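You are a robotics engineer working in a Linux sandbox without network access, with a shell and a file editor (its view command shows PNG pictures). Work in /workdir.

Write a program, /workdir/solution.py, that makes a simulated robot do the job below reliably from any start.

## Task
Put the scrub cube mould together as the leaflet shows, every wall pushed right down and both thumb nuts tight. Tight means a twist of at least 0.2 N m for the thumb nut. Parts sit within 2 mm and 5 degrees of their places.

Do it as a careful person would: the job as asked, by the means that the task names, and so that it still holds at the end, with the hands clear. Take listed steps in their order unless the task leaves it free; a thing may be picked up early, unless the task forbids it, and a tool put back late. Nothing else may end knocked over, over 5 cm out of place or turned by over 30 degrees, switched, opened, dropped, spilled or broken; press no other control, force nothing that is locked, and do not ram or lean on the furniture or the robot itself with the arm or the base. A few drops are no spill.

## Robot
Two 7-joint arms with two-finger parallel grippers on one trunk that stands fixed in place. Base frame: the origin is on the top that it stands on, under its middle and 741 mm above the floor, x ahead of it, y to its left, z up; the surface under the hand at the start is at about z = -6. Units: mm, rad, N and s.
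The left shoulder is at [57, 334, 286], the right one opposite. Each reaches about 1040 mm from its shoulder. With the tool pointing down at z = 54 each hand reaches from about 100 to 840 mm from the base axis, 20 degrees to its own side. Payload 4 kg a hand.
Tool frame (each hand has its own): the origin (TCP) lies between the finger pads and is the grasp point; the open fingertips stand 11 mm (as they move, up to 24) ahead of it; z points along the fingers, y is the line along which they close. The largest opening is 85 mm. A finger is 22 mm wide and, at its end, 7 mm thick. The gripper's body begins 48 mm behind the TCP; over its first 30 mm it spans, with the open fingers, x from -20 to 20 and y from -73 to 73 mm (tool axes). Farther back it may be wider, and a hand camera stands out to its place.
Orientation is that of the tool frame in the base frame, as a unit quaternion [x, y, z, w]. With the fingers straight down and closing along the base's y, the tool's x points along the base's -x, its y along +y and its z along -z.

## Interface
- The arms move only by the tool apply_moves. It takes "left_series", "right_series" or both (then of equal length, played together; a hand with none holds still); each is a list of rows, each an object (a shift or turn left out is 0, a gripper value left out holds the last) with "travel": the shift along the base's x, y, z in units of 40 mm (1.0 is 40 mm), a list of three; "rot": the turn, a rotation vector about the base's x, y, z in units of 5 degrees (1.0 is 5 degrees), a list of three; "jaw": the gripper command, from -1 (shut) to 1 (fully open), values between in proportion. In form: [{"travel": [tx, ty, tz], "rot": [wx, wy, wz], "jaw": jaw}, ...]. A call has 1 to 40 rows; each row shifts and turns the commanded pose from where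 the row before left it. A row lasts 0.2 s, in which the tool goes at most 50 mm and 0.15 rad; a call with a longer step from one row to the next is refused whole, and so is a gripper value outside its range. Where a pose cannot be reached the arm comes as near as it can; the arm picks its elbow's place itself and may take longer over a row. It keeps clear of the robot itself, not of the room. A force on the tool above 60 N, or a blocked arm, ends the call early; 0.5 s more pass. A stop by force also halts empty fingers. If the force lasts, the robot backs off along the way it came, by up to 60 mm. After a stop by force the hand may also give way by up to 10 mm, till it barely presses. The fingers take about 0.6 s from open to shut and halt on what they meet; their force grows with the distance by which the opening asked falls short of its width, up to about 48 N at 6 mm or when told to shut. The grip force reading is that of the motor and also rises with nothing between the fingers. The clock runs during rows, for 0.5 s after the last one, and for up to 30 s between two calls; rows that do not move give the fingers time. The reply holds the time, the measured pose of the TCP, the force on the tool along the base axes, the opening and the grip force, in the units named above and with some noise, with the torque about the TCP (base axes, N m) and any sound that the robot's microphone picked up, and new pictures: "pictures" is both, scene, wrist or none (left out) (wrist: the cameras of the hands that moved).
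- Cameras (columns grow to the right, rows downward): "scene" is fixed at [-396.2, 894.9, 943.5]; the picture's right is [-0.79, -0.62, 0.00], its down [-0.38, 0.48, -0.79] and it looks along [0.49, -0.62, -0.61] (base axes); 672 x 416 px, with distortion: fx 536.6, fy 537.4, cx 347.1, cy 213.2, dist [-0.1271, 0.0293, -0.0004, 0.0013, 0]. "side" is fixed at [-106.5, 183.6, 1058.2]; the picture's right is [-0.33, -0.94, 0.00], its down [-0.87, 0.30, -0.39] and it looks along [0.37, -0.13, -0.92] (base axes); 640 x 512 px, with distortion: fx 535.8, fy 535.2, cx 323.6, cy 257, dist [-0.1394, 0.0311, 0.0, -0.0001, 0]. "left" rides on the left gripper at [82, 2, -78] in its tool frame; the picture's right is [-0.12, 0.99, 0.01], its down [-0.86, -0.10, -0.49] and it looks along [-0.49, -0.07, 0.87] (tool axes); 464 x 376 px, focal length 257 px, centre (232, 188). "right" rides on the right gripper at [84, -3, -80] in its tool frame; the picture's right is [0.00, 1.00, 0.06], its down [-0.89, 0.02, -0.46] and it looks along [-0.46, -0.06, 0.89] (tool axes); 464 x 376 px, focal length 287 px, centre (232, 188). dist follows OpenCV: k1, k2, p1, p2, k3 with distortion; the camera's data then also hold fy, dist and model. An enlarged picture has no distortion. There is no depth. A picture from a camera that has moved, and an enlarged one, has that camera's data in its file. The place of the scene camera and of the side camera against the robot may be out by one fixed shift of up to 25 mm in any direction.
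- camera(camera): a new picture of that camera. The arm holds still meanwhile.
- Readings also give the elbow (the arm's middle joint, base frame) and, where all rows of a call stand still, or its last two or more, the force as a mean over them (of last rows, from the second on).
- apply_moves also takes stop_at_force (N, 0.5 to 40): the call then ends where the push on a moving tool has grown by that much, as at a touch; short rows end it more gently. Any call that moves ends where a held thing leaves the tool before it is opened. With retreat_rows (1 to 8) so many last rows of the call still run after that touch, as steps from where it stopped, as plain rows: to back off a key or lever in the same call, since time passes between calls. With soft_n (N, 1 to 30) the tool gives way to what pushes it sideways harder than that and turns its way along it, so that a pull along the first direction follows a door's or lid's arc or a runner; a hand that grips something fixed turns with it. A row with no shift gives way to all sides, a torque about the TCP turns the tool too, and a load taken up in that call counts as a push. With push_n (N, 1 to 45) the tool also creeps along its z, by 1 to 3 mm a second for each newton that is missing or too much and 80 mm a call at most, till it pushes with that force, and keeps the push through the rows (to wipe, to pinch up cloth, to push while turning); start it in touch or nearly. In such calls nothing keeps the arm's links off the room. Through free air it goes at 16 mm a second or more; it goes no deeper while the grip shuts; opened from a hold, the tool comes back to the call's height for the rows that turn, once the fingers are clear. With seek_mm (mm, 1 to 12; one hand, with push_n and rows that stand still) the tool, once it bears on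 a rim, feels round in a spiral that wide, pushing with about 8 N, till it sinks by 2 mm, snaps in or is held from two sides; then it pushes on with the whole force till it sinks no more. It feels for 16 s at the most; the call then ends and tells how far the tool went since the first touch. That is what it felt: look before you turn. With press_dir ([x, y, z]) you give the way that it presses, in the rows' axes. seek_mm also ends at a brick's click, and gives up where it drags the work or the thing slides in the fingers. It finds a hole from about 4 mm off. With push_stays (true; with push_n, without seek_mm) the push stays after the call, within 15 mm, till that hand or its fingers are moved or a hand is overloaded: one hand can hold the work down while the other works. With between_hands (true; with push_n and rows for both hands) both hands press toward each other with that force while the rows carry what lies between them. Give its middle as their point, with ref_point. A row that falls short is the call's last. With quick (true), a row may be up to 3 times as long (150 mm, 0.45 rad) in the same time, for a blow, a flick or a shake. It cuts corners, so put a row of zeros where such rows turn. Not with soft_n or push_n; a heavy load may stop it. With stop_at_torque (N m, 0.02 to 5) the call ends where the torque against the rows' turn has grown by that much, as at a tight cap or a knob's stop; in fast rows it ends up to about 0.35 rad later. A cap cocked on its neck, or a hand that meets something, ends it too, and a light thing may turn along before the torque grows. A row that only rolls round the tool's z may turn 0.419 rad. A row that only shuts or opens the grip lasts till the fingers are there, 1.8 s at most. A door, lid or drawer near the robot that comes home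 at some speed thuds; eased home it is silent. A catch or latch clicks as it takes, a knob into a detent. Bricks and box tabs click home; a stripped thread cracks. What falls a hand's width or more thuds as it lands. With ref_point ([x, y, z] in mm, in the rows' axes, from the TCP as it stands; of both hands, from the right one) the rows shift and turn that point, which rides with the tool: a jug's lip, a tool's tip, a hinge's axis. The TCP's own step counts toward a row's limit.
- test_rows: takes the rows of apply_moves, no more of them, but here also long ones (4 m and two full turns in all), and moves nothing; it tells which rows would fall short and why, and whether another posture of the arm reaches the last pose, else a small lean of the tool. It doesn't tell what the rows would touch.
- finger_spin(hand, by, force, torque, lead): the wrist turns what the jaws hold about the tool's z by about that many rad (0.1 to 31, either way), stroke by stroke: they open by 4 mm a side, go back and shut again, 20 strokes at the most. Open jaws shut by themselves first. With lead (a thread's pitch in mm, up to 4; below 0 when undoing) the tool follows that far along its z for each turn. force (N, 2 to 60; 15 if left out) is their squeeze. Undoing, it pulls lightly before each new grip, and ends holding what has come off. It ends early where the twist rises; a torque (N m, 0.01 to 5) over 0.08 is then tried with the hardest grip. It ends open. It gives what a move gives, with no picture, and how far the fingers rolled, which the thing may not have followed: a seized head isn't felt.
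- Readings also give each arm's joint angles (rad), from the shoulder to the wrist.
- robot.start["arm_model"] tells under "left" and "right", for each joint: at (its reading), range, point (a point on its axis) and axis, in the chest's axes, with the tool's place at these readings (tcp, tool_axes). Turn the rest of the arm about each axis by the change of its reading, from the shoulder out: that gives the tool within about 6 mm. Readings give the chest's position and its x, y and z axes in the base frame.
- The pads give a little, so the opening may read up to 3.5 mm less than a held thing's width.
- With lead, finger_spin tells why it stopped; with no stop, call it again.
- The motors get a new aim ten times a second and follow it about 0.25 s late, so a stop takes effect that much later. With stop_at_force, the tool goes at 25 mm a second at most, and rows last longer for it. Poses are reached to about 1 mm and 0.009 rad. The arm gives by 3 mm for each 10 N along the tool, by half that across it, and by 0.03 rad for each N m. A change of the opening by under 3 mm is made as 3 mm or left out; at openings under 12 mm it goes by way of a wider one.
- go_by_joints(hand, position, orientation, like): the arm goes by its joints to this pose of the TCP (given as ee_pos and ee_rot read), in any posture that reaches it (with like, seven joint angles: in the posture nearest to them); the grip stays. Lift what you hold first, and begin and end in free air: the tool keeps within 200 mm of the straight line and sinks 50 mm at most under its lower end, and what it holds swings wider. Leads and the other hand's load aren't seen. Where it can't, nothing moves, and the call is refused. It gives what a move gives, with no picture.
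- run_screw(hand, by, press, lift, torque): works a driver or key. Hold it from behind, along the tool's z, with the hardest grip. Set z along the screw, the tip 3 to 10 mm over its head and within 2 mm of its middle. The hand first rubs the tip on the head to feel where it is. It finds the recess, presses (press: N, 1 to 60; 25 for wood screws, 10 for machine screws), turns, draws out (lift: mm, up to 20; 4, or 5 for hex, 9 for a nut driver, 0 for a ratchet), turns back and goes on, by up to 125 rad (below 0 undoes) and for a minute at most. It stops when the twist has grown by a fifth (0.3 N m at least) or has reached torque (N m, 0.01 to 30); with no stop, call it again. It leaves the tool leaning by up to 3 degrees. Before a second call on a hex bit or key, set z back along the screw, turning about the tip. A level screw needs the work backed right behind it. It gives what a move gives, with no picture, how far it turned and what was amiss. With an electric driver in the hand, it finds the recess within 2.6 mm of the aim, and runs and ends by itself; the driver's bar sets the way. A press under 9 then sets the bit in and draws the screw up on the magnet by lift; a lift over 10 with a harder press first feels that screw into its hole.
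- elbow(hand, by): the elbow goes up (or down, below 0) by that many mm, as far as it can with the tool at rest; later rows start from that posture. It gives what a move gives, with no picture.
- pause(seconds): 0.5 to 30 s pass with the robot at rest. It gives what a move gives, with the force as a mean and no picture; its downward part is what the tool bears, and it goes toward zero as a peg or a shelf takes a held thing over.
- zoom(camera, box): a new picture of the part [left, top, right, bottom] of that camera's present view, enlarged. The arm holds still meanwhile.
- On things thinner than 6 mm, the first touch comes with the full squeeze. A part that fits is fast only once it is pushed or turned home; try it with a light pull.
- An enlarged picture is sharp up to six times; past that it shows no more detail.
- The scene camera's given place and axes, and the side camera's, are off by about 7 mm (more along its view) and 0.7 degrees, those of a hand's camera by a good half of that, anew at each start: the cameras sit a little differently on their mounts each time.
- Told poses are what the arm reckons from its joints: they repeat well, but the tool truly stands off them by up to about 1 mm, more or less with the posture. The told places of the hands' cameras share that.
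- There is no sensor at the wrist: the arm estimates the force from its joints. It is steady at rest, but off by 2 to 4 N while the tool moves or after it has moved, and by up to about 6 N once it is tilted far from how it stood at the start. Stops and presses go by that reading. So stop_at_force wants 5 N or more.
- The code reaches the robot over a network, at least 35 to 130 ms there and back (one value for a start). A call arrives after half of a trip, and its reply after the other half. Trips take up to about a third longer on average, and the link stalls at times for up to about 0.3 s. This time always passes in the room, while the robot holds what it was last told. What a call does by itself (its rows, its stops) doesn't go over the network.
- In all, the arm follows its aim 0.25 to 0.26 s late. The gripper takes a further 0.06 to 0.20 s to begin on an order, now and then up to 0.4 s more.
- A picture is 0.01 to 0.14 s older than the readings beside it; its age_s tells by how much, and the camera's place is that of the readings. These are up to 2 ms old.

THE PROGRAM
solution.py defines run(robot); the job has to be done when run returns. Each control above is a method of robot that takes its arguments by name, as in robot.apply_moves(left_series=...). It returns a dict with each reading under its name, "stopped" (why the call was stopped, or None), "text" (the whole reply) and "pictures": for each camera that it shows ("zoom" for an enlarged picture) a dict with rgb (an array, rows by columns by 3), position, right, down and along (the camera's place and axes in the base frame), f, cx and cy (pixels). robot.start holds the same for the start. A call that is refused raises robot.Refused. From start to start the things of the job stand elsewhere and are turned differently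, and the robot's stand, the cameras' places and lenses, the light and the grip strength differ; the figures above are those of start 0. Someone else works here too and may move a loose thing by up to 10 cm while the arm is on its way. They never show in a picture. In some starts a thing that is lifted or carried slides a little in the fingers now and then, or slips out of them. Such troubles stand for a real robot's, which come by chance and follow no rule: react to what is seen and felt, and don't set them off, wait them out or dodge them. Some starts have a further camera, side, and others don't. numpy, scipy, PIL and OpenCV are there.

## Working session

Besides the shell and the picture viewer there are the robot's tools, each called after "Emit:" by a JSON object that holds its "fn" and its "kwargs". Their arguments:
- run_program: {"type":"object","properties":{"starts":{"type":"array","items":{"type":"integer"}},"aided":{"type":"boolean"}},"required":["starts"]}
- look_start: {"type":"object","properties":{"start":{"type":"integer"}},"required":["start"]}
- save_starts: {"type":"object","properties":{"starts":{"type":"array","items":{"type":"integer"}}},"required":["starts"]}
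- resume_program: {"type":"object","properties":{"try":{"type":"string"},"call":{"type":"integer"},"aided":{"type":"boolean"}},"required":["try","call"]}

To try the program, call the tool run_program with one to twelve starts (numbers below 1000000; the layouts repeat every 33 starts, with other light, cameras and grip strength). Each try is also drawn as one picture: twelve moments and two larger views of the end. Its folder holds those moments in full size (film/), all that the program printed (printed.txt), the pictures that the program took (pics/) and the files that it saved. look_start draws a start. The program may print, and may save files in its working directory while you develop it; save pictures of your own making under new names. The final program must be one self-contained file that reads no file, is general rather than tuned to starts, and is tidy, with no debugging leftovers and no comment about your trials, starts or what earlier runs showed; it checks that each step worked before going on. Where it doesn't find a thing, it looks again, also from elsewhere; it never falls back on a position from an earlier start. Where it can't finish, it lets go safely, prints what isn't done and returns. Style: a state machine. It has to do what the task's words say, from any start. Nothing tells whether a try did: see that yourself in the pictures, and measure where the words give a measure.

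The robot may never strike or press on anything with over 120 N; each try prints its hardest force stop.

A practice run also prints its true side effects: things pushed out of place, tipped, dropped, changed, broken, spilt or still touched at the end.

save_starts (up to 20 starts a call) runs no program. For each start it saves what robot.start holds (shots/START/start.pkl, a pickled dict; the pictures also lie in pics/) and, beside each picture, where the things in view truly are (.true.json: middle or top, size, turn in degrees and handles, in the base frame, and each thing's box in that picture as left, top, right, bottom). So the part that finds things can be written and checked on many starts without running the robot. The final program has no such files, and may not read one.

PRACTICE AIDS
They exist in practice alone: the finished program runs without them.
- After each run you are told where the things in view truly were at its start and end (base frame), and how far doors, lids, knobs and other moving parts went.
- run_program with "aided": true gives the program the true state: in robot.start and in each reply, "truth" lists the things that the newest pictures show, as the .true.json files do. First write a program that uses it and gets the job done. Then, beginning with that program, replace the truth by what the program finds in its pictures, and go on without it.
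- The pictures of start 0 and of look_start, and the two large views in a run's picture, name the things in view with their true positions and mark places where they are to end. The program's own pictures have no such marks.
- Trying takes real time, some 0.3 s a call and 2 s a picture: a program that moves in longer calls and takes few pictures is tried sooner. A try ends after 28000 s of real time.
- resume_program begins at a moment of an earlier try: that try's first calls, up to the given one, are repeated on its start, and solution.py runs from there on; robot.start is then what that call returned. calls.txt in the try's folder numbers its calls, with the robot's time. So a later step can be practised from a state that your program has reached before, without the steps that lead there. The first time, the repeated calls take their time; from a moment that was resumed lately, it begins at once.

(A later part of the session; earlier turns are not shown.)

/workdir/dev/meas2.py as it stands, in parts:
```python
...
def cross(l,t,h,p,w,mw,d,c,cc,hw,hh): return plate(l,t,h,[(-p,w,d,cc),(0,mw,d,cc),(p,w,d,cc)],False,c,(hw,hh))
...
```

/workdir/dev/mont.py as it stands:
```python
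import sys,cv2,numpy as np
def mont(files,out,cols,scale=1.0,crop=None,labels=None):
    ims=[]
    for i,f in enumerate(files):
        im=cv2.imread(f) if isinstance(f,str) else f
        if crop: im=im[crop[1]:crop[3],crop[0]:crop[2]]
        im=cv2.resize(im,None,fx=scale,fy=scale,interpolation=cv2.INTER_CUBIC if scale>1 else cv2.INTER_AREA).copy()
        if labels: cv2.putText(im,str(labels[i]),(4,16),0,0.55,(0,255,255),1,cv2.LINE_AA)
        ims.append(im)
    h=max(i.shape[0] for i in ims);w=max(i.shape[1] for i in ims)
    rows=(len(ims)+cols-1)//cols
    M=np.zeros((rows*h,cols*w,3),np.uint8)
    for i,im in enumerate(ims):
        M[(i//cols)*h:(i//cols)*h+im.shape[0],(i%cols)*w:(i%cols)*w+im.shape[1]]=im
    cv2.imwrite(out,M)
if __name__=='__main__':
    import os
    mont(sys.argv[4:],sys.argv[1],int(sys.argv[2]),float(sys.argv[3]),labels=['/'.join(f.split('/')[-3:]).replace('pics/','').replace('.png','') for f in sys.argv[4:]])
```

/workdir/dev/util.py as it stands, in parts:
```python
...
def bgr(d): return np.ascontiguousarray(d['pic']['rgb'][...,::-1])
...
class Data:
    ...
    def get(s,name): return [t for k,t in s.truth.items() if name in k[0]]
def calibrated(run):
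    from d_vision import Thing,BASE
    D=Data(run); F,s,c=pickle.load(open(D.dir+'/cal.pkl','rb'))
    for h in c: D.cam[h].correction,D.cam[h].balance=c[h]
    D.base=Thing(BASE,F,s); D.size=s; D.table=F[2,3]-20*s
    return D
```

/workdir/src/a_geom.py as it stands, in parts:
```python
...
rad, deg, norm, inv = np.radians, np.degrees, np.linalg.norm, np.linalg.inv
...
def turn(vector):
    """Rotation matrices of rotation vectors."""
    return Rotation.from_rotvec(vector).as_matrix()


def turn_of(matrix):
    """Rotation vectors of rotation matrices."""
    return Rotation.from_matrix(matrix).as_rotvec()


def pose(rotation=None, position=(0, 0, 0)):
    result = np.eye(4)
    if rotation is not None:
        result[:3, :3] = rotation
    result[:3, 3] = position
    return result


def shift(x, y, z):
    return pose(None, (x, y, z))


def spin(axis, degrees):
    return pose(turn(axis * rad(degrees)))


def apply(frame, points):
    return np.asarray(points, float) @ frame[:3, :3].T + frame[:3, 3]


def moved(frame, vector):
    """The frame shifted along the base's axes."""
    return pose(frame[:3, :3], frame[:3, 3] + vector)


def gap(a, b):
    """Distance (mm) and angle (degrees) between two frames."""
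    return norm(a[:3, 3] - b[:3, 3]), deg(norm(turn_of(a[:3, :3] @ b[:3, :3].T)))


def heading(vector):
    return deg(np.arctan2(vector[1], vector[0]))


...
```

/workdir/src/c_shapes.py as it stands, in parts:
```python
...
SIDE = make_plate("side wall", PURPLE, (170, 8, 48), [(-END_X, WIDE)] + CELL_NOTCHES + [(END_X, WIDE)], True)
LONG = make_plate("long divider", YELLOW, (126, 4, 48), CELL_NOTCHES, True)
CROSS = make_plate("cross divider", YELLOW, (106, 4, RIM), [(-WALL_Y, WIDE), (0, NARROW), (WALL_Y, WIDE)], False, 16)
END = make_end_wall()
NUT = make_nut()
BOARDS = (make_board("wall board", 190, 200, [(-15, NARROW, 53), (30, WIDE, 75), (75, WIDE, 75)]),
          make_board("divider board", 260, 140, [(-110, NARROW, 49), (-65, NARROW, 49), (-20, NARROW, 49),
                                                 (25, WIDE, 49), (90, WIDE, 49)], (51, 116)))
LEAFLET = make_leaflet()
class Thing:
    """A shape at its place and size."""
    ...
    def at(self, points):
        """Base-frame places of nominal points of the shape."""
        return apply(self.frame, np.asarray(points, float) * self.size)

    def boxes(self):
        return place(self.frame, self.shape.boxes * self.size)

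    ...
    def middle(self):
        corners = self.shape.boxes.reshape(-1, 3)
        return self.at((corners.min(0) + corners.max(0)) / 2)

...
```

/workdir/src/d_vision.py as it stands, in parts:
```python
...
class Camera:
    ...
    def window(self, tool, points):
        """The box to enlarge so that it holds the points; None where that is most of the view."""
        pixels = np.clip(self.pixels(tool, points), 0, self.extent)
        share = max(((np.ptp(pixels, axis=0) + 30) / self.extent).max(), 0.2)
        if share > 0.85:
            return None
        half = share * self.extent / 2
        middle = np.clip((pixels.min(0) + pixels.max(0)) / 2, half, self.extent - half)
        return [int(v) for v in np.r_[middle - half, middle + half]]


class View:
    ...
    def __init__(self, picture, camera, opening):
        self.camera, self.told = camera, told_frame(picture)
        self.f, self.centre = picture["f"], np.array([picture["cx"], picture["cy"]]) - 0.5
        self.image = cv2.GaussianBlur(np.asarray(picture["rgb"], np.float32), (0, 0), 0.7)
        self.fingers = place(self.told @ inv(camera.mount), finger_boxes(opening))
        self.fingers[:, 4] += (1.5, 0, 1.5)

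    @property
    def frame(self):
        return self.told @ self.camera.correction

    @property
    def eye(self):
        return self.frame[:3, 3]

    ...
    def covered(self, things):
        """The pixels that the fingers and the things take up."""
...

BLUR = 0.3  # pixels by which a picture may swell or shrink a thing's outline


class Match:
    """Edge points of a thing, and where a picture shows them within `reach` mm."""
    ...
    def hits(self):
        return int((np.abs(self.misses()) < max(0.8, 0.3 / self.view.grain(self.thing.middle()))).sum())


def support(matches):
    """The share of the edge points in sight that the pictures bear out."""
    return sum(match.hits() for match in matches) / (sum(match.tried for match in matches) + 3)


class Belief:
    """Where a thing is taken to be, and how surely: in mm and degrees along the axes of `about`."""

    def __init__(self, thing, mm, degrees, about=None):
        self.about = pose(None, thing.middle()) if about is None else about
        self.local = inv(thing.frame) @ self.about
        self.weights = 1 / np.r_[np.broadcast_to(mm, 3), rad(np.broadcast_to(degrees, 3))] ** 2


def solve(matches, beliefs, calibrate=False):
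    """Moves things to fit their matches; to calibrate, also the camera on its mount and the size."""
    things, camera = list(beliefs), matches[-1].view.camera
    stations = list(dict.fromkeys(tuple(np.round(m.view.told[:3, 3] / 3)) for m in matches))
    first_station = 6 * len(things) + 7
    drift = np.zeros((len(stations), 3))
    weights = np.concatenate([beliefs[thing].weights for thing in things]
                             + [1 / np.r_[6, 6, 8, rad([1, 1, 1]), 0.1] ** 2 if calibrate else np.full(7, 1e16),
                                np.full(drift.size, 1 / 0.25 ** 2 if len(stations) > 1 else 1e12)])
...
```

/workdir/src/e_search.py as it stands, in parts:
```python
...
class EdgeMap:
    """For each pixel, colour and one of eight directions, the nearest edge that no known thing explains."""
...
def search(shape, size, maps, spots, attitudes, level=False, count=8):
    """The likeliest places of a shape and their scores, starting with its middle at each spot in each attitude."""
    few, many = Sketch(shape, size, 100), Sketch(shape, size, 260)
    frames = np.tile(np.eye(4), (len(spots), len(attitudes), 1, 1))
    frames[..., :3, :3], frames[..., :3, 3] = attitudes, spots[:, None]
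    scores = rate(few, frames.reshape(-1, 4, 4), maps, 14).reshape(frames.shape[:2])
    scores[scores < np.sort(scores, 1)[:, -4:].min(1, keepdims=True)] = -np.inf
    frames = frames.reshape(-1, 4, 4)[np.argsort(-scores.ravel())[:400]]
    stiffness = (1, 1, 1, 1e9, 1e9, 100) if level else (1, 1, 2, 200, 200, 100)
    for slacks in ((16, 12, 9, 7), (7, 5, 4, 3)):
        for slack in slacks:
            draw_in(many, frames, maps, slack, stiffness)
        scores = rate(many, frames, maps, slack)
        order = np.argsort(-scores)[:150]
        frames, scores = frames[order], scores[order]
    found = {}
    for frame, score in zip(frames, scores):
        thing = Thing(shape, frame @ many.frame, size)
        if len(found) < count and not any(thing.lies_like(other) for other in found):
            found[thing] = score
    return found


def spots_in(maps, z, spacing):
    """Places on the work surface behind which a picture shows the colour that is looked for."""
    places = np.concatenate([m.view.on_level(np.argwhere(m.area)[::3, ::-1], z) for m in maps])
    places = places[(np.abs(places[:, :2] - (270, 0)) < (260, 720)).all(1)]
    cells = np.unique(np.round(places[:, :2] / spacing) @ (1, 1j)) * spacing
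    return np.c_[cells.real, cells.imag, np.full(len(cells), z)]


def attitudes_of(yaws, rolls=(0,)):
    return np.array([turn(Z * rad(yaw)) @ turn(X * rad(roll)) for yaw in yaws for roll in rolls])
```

```bash
cd /workdir && python - <<'E'
p='src/d_vision.py'; t=open(p).read()
t=t.replace("        return self.told @ self.camera.correction\n","        return moved(self.told @ self.camera.correction, self.drift)\n")
t=t.replace("        self.fingers[:, 4] += (1.5, 0, 1.5)\n","        self.fingers[:, 4] += (1.5, 0, 1.5)\n        self.drift = np.zeros(3)    # during a fit, how far the arm seems to stand off its told place\n")
t=t.replace(".max(), 0.2)",".max(), 0.27)")
a=t.index('def solve(')
t=t[:a]+'''def solve(thing, matches, belief, size_doubt=None):
    """Moves a thing to fit its matches. Given a doubt of its size, this also calibrates size and camera."""
    views = list(dict.fromkeys(match.view for match in matches))
    camera, size = views[0].camera, thing.size
    doubts = np.r_[6, 6, 8, rad([1, 1, 1]), size_doubt] if size_doubt else np.full(7, 1e-8)
    weights = np.r_[belief.weights, 1 / doubts ** 2, np.full(3 * len(views), DRIFT ** -2 if len(views) > 1 else 1e12)]
    for loosen in (8, 4, 2, 1, 1) if size_doubt else (2, 1, 1):
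        anchor = thing.frame @ belief.local
        offsets = [inv(belief.about) @ anchor, camera.correction if size_doubt else pose()]
        state = np.concatenate([np.r_[offset[:3, 3], turn_of(offset[:3, :3])] for offset in offsets]
                               + [[thing.size - size]] + [view.drift for view in views])
        normal, pull = np.diag(weights), weights * state
        for match in matches:
            points, misses = thing.at(match.model), match.misses()
            slope = match.view.slope(points, match.normals)
            rows = np.zeros((len(points), len(weights)))
            for column, frame, sign in ((0, anchor, 1), (6, match.view.frame, -1)):
                moment = np.cross(points - frame[:3, 3], slope)
                rows[:, column:column + 6] = sign * np.c_[slope @ frame[:3, :3], moment @ frame[:3, :3]]
            rows[:, 12] = (slope * (match.model @ thing.frame[:3, :3].T)).sum(1)
            rows[:, 13 + 3 * views.index(match.view):][:, :3] = -slope
            trust = match.weights / (1 + (misses / (0.2 * match.span * loosen)) ** 2) / 0.7 ** 2
            swell = trust * match.outline / np.sqrt(trust @ match.outline + BLUR ** -2)
            normal += rows.T @ (rows * trust[:, None]) - np.outer(swell @ rows, swell @ rows)
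            pull += rows.T @ (trust * misses) - (swell @ rows) * (swell @ misses)
        step = -np.linalg.solve(normal, pull)
        thing.frame = anchor @ pose(turn(step[3:6]), step[:3]) @ inv(belief.local)
        if size_doubt:
            camera.correction = camera.correction @ pose(turn(step[9:12]), step[6:9])
            thing.size += step[12]
        for view, change in zip(views, step[13:].reshape(-1, 3)):
            view.drift += change


def fit(thing, views, belief, reaches, blockers=(), size_doubt=None):
    """Settles a thing on the pictures' edges, searching ever closer. Returns how well they bear it out."""
    for reach in reaches:
        matches = [Match(thing, view, reach, blockers) for view in views]
        solve(thing, matches, belief, size_doubt)
    result = Support(matches)
    for view in views:
        view.drift[:] = 0
    return result
'''
a=t.index('def support('); b=t.index('class Belief')
t=t[:a]+'''class Support:
    """How many edge points were in sight, and how many of them the pictures bear out."""

    def __init__(self, matches):
        self.tried, self.hits = sum(match.tried for match in matches), sum(match.hits() for match in matches)
        self.share = self.hits / (self.tried + 8)


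'''+t[b:]
t=t.replace("BLUR = 0.3  # pixels by which a picture may swell or shrink a thing's outline\n","BLUR = 0.3      # pixels by which a picture may swell or shrink a thing's outline\nDRIFT = 0.3     # mm by which an arm may stand off its told place\n")
open(p,'w').write(t)
p='src/e_search.py'; t=open(p).read()
t=t.replace("frames.reshape(-1, 4, 4), maps, 14)","frames.reshape(-1, 4, 4), maps, widest)")
t=t.replace("    frames = np.tile(np.eye(4), (len(spots)","    widest = min(14, 0.5 * norm(few.edges[:, 0], axis=1).max())\n    finest = max(1.0, 2 * min(m.view.eye[2] / m.view.f for m in maps))\n    frames = np.tile(np.eye(4), (len(spots)")
t=t.replace("for slacks in ((16, 12, 9, 7), (7, 5, 4, 3)):","for slacks in np.geomspace(widest, finest, 10).reshape(2, -1).tolist():")
open(p,'w').write(t)
E
cat > dev/t7.py <<'E'
import sys,time; sys.path.insert(0,'/workdir/dev')
from util import *
from e_search import *
ROLLS={SIDE:range(0,181,30),LONG:range(0,181,30),CROSS:range(0,181,30),END:range(0,360,30),NUT:(0,45,90,135,180)}
def tilt(c): return deg(np.arccos(np.clip(c.frame[2,2],-1,1)))
for s in map(int,sys.argv[2:]):
    D=calibrated(f'009_start{s}'); V=D.views('sv'); known=[D.base]; print('==',s)
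    t0=time.time(); maps=[EdgeMap(v,LEAFLET,known) for v in V]
    mid=apply(spin(X,62),Thing(LEAFLET,pose(),1).middle())
    C=search(LEAFLET,1,maps,np.array([(x,y,D.table+mid[2]) for x in range(460,760,20) for y in range(-500,500,20)]),attitudes_of(range(-126,-50,6),(62,)),True,3)
    T=D.get('leaflet')[0]; F=shift(*T['centre'][:2],T['foot_top_z'][0])@spin(Z,T['yaw'])@shift(0,-96,0)@spin(X,62)
    print(' leaf',round(time.time()-t0,1),[(round(float(v),2),np.round(gap(c.frame,F)).tolist()) for c,v in C.items()]); known.append(list(C)[0])
    for sh in BOARDS:
        t0=time.time(); maps=[EdgeMap(v,sh,known) for v in V]
        C=search(sh,D.size,maps,spots_in(maps,D.table+Thing(sh,pose(),D.size).middle()[2],18),attitudes_of(range(0,360,10)),True,3); T=D.get(sh.kind)[0]
        o=[(round(float(v),2),round(fit(c,V,Belief(c,(5,5,1),(.1,.1,3)),(3,2)).share,2),round(norm(c.middle()-T['centre'])),round((heading(c.frame[:3,0])-T['yaw'])%360)) for c,v in C.items()]
        print(' ',sh.kind,round(time.time()-t0,1),o)
    for tag in sys.argv[1].split(','):
      V=D.views(tag)
      if not V: continue
      for sh in (SIDE,LONG,CROSS,END,NUT):
        t0=time.time(); maps=[EdgeMap(v,sh,known) for v in V]; sp=spots_in(maps,D.table+(14 if sh is NUT else 26),6 if sh is NUT else 12)
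        if not len(sp): continue
        C=search(sh,D.size,maps,sp,attitudes_of(range(0,360,45 if sh is NUT else 15),ROLLS[sh])); t1=time.time(); o=[]
        for c,v in C.items():
            r=fit(c,V,Belief(c,4,8),(3,2,1),[k.boxes() for k in known]); T=min(D.get(sh.kind),key=lambda t:norm(c.middle()-t['centre']))
            ok=norm(c.middle()-T['centre'])<4 and abs(tilt(c)-T['tilt'])<8
            o.append(f"{'*' if ok else ''}{v:.2f}/{r.share:.2f}")
        print(' ',tag,sh.kind[:5],round(t1-t0,1),round(time.time()-t1,1),*o)
E
python dev/t7.py sv 2 5 9 14
```

```text
== 2
 leaf 1.0 [(0.04, [10.0, 1.0]), (0.04, [66.0, 0.0]), (0.04, [2.0, 1.0])]
  wall board 1.5 [(0.06, 0.77, 4, 90), (0.01, 0.45, 795, 166), (-0.01, 0.48, 4, 93)]
  divider board 1.6 [(0.44, 0.83, 2, 359), (0.12, 0.46, 5, 1), (0.02, 0.5, 35, 179)]
  sv side  1.2 0.2 0.09/0.75 0.09/0.77 *0.09/0.76 0.08/0.67 0.08/0.67 *0.07/0.84 0.07/0.86 *0.06/0.77
  sv long  0.9 0.2 0.09/0.37 0.07/0.39 0.07/0.46 0.06/0.29 0.05/0.34 0.05/0.43 0.04/0.49 0.04/0.34
  sv cross 0.9 0.2 *0.37/0.84 0.32/0.67 0.23/0.82 0.15/0.50 *0.11/0.83 0.10/0.35 0.08/0.48 0.06/0.38
  sv end w 1.5 0.2 *0.51/0.93 *0.34/0.74 0.26/0.65 0.17/0.46 0.14/0.67 0.10/0.66 0.10/0.35 0.08/0.40
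  sv thumb 1.0 0.1 0.16/0.85 0.13/0.81 0.09/0.54 0.08/0.67 0.06/0.56 0.05/0.32 0.04/0.76 0.04/0.71
== 5
 leaf 1.0 [(0.08, [101.0, 1.0]), (0.06, [44.0, 1.0]), (0.05, [2.0, 1.0])]
  wall board 1.6 [(0.34, 0.87, 1, 90), (0.2, 0.7, 6, 90), (0.07, 0.41, 615, 180)]
  divider board 1.7 [(0.22, 0.69, 6, 0), (0.16, 0.6, 25, 180), (0.13, 0.55, 12, 0)]
  sv side  1.5 0.3 0.24/0.89 0.23/0.89 0.22/0.75 0.21/0.88 *0.21/0.78 0.19/0.59 *0.19/0.91 0.19/0.74
  sv long  1.0 0.2 *0.36/0.86 0.30/0.76 0.22/0.70 0.21/0.76 0.19/0.65 0.18/0.67 0.17/0.63 0.17/0.52
  sv cross 1.0 0.2 0.24/0.82 0.24/0.68 0.23/0.59 0.22/0.74 0.21/0.67 0.20/0.78 0.16/0.59 0.16/0.76
  sv end w 2.1 0.2 *0.22/0.73 *0.17/0.83 0.10/0.51 0.10/0.59 0.09/0.58 0.08/0.51 0.08/0.49 0.08/0.57
  sv thumb 1.1 0.2 0.20/0.84 *0.15/0.88 *0.13/0.77 0.11/0.53 0.10/0.79 0.10/0.50 *0.09/0.86 0.07/0.68
== 9
 leaf 1.0 [(0.05, [4.0, 1.0]), (0.05, [198.0, 0.0]), (0.03, [102.0, 3.0])]
  wall board 1.7 [(0.33, 0.9, 2, 90), (0.15, 0.67, 3, 90), (0.11, 0.41, 56, 270)]
  divider board 1.7 [(0.38, 0.8, 1, 0), (0.1, 0.6, 14, 0), (0.09, 0.6, 37, 180)]
  sv side  1.4 0.3 0.25/0.80 *0.23/0.82 0.22/0.71 0.22/0.68 0.21/0.76 0.21/0.74 0.19/0.64 *0.18/0.74
  sv long  1.0 0.2 *0.26/0.67 0.26/0.75 0.25/0.78 0.23/0.78 0.22/0.59 0.20/0.87 0.18/0.65 0.14/0.82
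  sv cross 1.0 0.2 *0.36/0.79 *0.29/0.85 0.26/0.76 0.25/0.71 0.24/0.83 0.23/0.77 0.23/0.59 0.21/0.76
  sv end w 1.9 0.2 *0.28/0.88 *0.28/0.91 0.26/0.53 *0.20/0.88 0.16/0.75 0.15/0.47 *0.12/0.65 0.11/0.50
  sv thumb 1.1 0.2 0.30/0.86 *0.29/0.90 0.24/0.55 0.20/0.90 0.19/0.73 *0.18/0.91 0.14/0.89 0.13/0.66
== 14
 leaf 1.0 [(0.14, [4.0, 0.0]), (0.1, [102.0, 0.0]), (0.06, [11.0, 0.0])]
  wall board 1.6 [(0.19, 0.55, 62, 269), (0.08, 0.5, 46, 270), (0.06, 0.42, 28, 270)]
  divider board 1.7 [(0.23, 0.77, 2, 0), (0.09, 0.59, 22, 180), (0.07, 0.4, 7, 4)]
  sv side  1.4 0.3 0.22/0.79 *0.21/0.85 0.20/0.70 *0.19/0.87 0.17/0.67 0.16/0.61 0.16/0.71 0.15/0.78
  sv long  1.0 0.2 0.10/0.59 0.09/0.42 0.08/0.54 0.08/0.56 0.08/0.31 0.07/0.48 0.07/0.58 0.06/0.50
  sv cross 1.0 0.2 0.31/0.72 *0.17/0.83 0.16/0.80 0.14/0.50 0.12/0.68 0.12/0.60 0.11/0.56 0.10/0.52
  sv end w 1.8 0.2 *0.41/0.87 *0.28/0.78 0.27/0.68 0.18/0.59 0.16/0.55 0.08/0.49 0.08/0.54 0.07/0.41
  sv thumb 1.2 0.2 0.23/0.65 0.18/0.72 *0.17/0.88 0.15/0.75 0.13/0.88 0.13/0.64 0.12/0.78 0.12/0.59
```

```bash
cd /workdir && python dev/t7.py wb,db 2 5 9 14 13 | grep -v -E "leaf|board"; python - <<'E'
import sys; sys.path.insert(0,'/workdir/dev')
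from util import *
from e_search import *
ims=[]
for s,tag,k in ((2,'sv',2),(14,'sv',2),(2,'wb',1),(13,'db',1)):
    D=calibrated(f'009_start{s}'); v=D.views(tag)[k]; a=bgr(v.d); m=v.masks
    b=np.full_like(a,90); b[m[...,3]>0]=(200,60,160); b[m[...,4]>0]=(0,200,220); b[v.covered([])]=0
    image = cv2.GaussianBlur(np.log(v.image + 40), (0, 0), 0.6)
    dx, dy = (np.int16(125 * cv2.Sobel(image, cv2.CV_32F, *order)) for order in ((1, 0), (0, 1)))
    b[cv2.Canny(dx, dy, 10, 24, L2gradient=True) > 0]=255
    ims+=[a[:300],b[:300]]
mont(ims,'/tmp/m.png',2,1.25)
E
```

```text
== 2
  wb side  0.9 0.2 *0.26/0.76 *0.21/0.55 0.14/0.59 0.13/0.53 0.09/0.46 0.08/0.52 0.08/0.44 0.08/0.43
  wb long  0.5 0.2 *0.27/0.62 0.10/0.48 0.10/0.49 0.08/0.31 0.07/0.40 0.05/0.48 0.02/0.39 0.01/0.45
  wb cross 0.5 0.2 0.04/0.32 0.04/0.43 0.04/0.47 0.03/0.37 0.02/0.44 0.01/0.40 -0.01/0.13 -0.01/0.31
  wb end w 1.0 0.2 0.07/0.49 0.07/0.36 0.06/0.46 0.05/0.42 0.04/0.44 0.02/0.38 0.02/0.45 0.00/0.44
  wb thumb 0.6 0.1 0.05/0.89 0.04/0.65 0.04/0.65 0.03/0.77 *0.03/0.87 0.02/0.48 0.02/0.59 0.02/0.46
  db side  0.6 0.1 0.04/0.71 0.03/0.60 0.03/0.50 0.03/0.68 0.03/0.41 0.03/0.34 0.03/0.65 0.03/0.60
  db long  0.6 0.2 -0.05/0.30 -0.07/0.29 -0.08/0.25 -0.09/0.34 -0.09/0.34 -0.10/0.29 -0.11/0.24 -0.12/0.27
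  db cross 0.6 0.1 *0.07/0.44 -0.03/0.24 -0.09/0.33 *-0.09/0.38 -0.11/0.29 -0.12/0.23 -0.13/0.24 -0.13/0.30
  db end w 0.7 0.1 *0.46/0.92 0.26/0.62 0.07/0.64 *0.04/0.55 *0.04/0.58 0.03/0.53 0.01/0.42 0.01/0.41
  db thumb 0.7 0.1 -0.03/0.35 -0.04/0.20 -0.04/0.14 -0.04/0.23 -0.04/0.27 -0.04/0.23 -0.04/0.20 -0.05/0.24
== 5
  wb side  0.8 0.2 *0.34/0.71 0.26/0.63 *0.26/0.77 0.26/0.59 0.25/0.57 0.24/0.57 0.24/0.59 0.21/0.58
  wb long  0.6 0.2 *0.49/0.77 0.25/0.65 0.23/0.60 0.19/0.54 0.14/0.46 0.10/0.47 0.08/0.38 0.07/0.46
  wb cross 0.6 0.2 0.07/0.42 0.03/0.31 0.01/0.41 -0.01/0.33 -0.01/0.35 -0.02/0.25 -0.02/0.32 -0.03/0.28
  wb end w 0.9 0.2 0.17/0.48 0.12/0.53 0.07/0.43 0.07/0.40 0.07/0.51 0.07/0.37 0.03/0.44 0.03/0.42
  wb thumb 0.7 0.1 *0.09/0.77 0.07/0.55 0.05/0.56 0.03/0.51 -0.01/0.44 -0.02/0.31 -0.02/0.34 -0.02/0.33
  db side  0.6 0.2 0.01/0.40 -0.02/0.41 -0.02/0.36 -0.02/0.37 -0.03/0.16 -0.03/0.13 -0.03/0.05 -0.03/0.18
  db long  0.7 0.2 -0.04/0.44 -0.06/0.29 -0.07/0.29 -0.08/0.24 -0.10/0.39 -0.10/0.42 -0.10/0.29 -0.11/0.39
  db cross 0.7 0.2 *0.17/0.67 *0.09/0.45 *0.00/0.52 -0.02/0.33 -0.05/0.44 -0.06/0.39 -0.07/0.35 -0.07/0.30
  db end w 0.7 0.2 *0.40/0.88 *0.09/0.91 0.07/0.54 0.04/0.53 0.01/0.47 0.01/0.54 -0.00/0.42 -0.01/0.53
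  db thumb 0.8 0.1 -0.04/0.20 -0.05/0.13 -0.05/0.17 -0.05/0.37 -0.05/0.19 -0.05/0.36 -0.06/0.18 -0.06/0.31
== 9
  wb side  0.8 0.2 *0.38/0.73 *0.22/0.67 0.11/0.50 0.11/0.46 0.11/0.50 0.10/0.50 0.09/0.49 0.03/0.67
  wb long  0.6 0.2 *0.55/0.87 0.35/0.73 0.34/0.76 0.23/0.68 0.22/0.64 0.19/0.62 0.14/0.63 0.14/0.52
  wb cross 0.6 0.2 0.09/0.45 0.08/0.38 0.06/0.45 0.04/0.43 0.04/0.44 0.04/0.31 0.04/0.47 0.03/0.41
  wb end w 1.0 0.2 0.16/0.51 0.10/0.49 0.07/0.47 0.04/0.49 0.03/0.46 0.03/0.46 0.03/0.46 0.00/0.49
  wb thumb 0.7 0.1 *0.17/0.84 *0.16/0.93 0.07/0.66 0.06/0.65 -0.01/0.58 -0.01/0.53 -0.02/0.33 -0.02/0.32
  db side  0.8 0.2 -0.00/0.20 -0.01/0.23 -0.01/0.28 -0.02/0.38 -0.03/0.40 -0.03/0.17 -0.03/0.28 -0.04/0.20
  db long  0.9 0.2 -0.08/0.36 -0.09/0.38 -0.10/0.39 -0.11/0.47 -0.13/0.38 -0.13/0.29 -0.13/0.25 -0.13/0.32
  db cross 0.8 0.2 *0.27/0.70 *0.21/0.82 *0.11/0.82 -0.03/0.46 -0.10/0.45 -0.12/0.35 -0.12/0.44 -0.13/0.35
  db end w 1.0 0.2 *0.41/0.94 *0.39/0.82 0.07/0.41 0.07/0.38 0.07/0.70 0.06/0.30 -0.02/0.41 -0.02/0.61
  db thumb 0.9 0.1 -0.01/0.45 -0.02/0.26 -0.03/0.44 -0.03/0.31 -0.03/0.34 -0.03/0.41 -0.04/0.13 -0.04/0.25
== 14
  wb side  0.9 0.2 *0.33/0.61 0.19/0.50 0.17/0.62 0.15/0.66 0.13/0.63 0.13/0.63 0.11/0.46 0.11/0.60
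  wb long  0.6 0.2 *0.06/0.59 0.01/0.49 0.00/0.46 -0.01/0.52 -0.01/0.38 -0.02/0.31 -0.03/0.27 -0.03/0.36
  wb cross 0.6 0.2 0.05/0.38 -0.01/0.36 -0.03/0.30 -0.03/0.29 -0.04/0.25 -0.04/0.28 -0.04/0.35 -0.04/0.40
  wb end w 1.3 0.3 0.12/0.60 0.07/0.47 0.00/0.48 -0.03/0.44 -0.03/0.40 -0.03/0.39 -0.03/0.36 -0.04/0.44
  wb thumb 0.9 0.2 0.16/0.61 0.15/0.50 0.12/0.39 0.10/0.56 0.09/0.59 *0.06/0.68 0.06/0.47 0.05/0.40
  db side  0.8 0.3 -0.09/0.29 -0.14/0.35 -0.15/0.24 -0.16/0.23 -0.17/0.26 -0.17/0.29 -0.17/0.28 -0.18/0.19
  db long  1.0 0.2 0.04/0.54 -0.05/0.50 -0.05/0.36 -0.06/0.48 -0.08/0.45 -0.08/0.48 -0.09/0.35 -0.09/0.36
  db cross 0.9 0.2 *0.23/0.77 *-0.02/0.58 *-0.06/0.52 -0.09/0.54 -0.10/0.41 -0.11/0.41 -0.13/0.35 -0.14/0.26
  db end w 1.1 0.2 *0.37/0.81 0.03/0.51 -0.00/0.27 -0.12/0.38 -0.13/0.41 -0.14/0.23 -0.15/0.26 -0.15/0.30
  db thumb 1.0 0.1 -0.03/0.33 -0.03/0.38 -0.04/0.33 -0.05/0.35 -0.05/0.24 -0.06/0.44 -0.06/0.37 -0.06/0.42
== 13
  wb side  1.1 0.3 *0.36/0.77 *0.34/0.84 0.18/0.71 0.14/0.60 0.13/0.67 0.11/0.42 0.07/0.58 0.06/0.52
  wb long  0.7 0.2 *0.32/0.66 0.16/0.57 0.15/0.49 0.15/0.51 0.12/0.48 0.06/0.43 0.05/0.46 0.04/0.45
  wb cross 0.8 0.2 0.09/0.45 0.07/0.28 0.07/0.48 0.03/0.39 0.02/0.36 -0.00/0.36 -0.01/0.36 -0.02/0.33
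  wb end w 1.4 0.2 0.15/0.51 0.15/0.60 0.14/0.54 0.14/0.56 0.13/0.48 0.13/0.49 0.11/0.56 0.08/0.46
  wb thumb 0.8 0.1 *0.25/0.93 *0.15/0.92 0.13/0.53 0.12/0.46 0.11/0.52 0.09/0.55 0.09/0.46 0.08/0.48
  db side  0.8 0.2 0.00/0.39 -0.00/0.25 -0.00/0.26 -0.00/0.29 -0.00/0.19 -0.00/0.38 -0.01/0.18 -0.01/0.19
  db long  0.9 0.2 -0.04/0.42 -0.05/0.37 -0.06/0.35 -0.09/0.31 -0.09/0.41 -0.09/0.29 -0.10/0.27 -0.10/0.38
  db cross 0.9 0.2 *0.09/0.60 *-0.02/0.60 -0.05/0.42 -0.05/0.48 *-0.07/0.46 -0.10/0.40 -0.10/0.41 -0.11/0.25
  db end w 0.9 0.2 *0.54/0.91 0.03/0.36 0.01/0.42 0.01/0.22 0.00/0.31 -0.00/0.28 -0.01/0.58 -0.01/0.18
  db thumb 1.0 0.1 -0.05/0.31 -0.06/0.28 -0.06/0.24 -0.06/0.27 -0.06/0.31 -0.07/0.29 -0.07/0.20 -0.07/0.23
```

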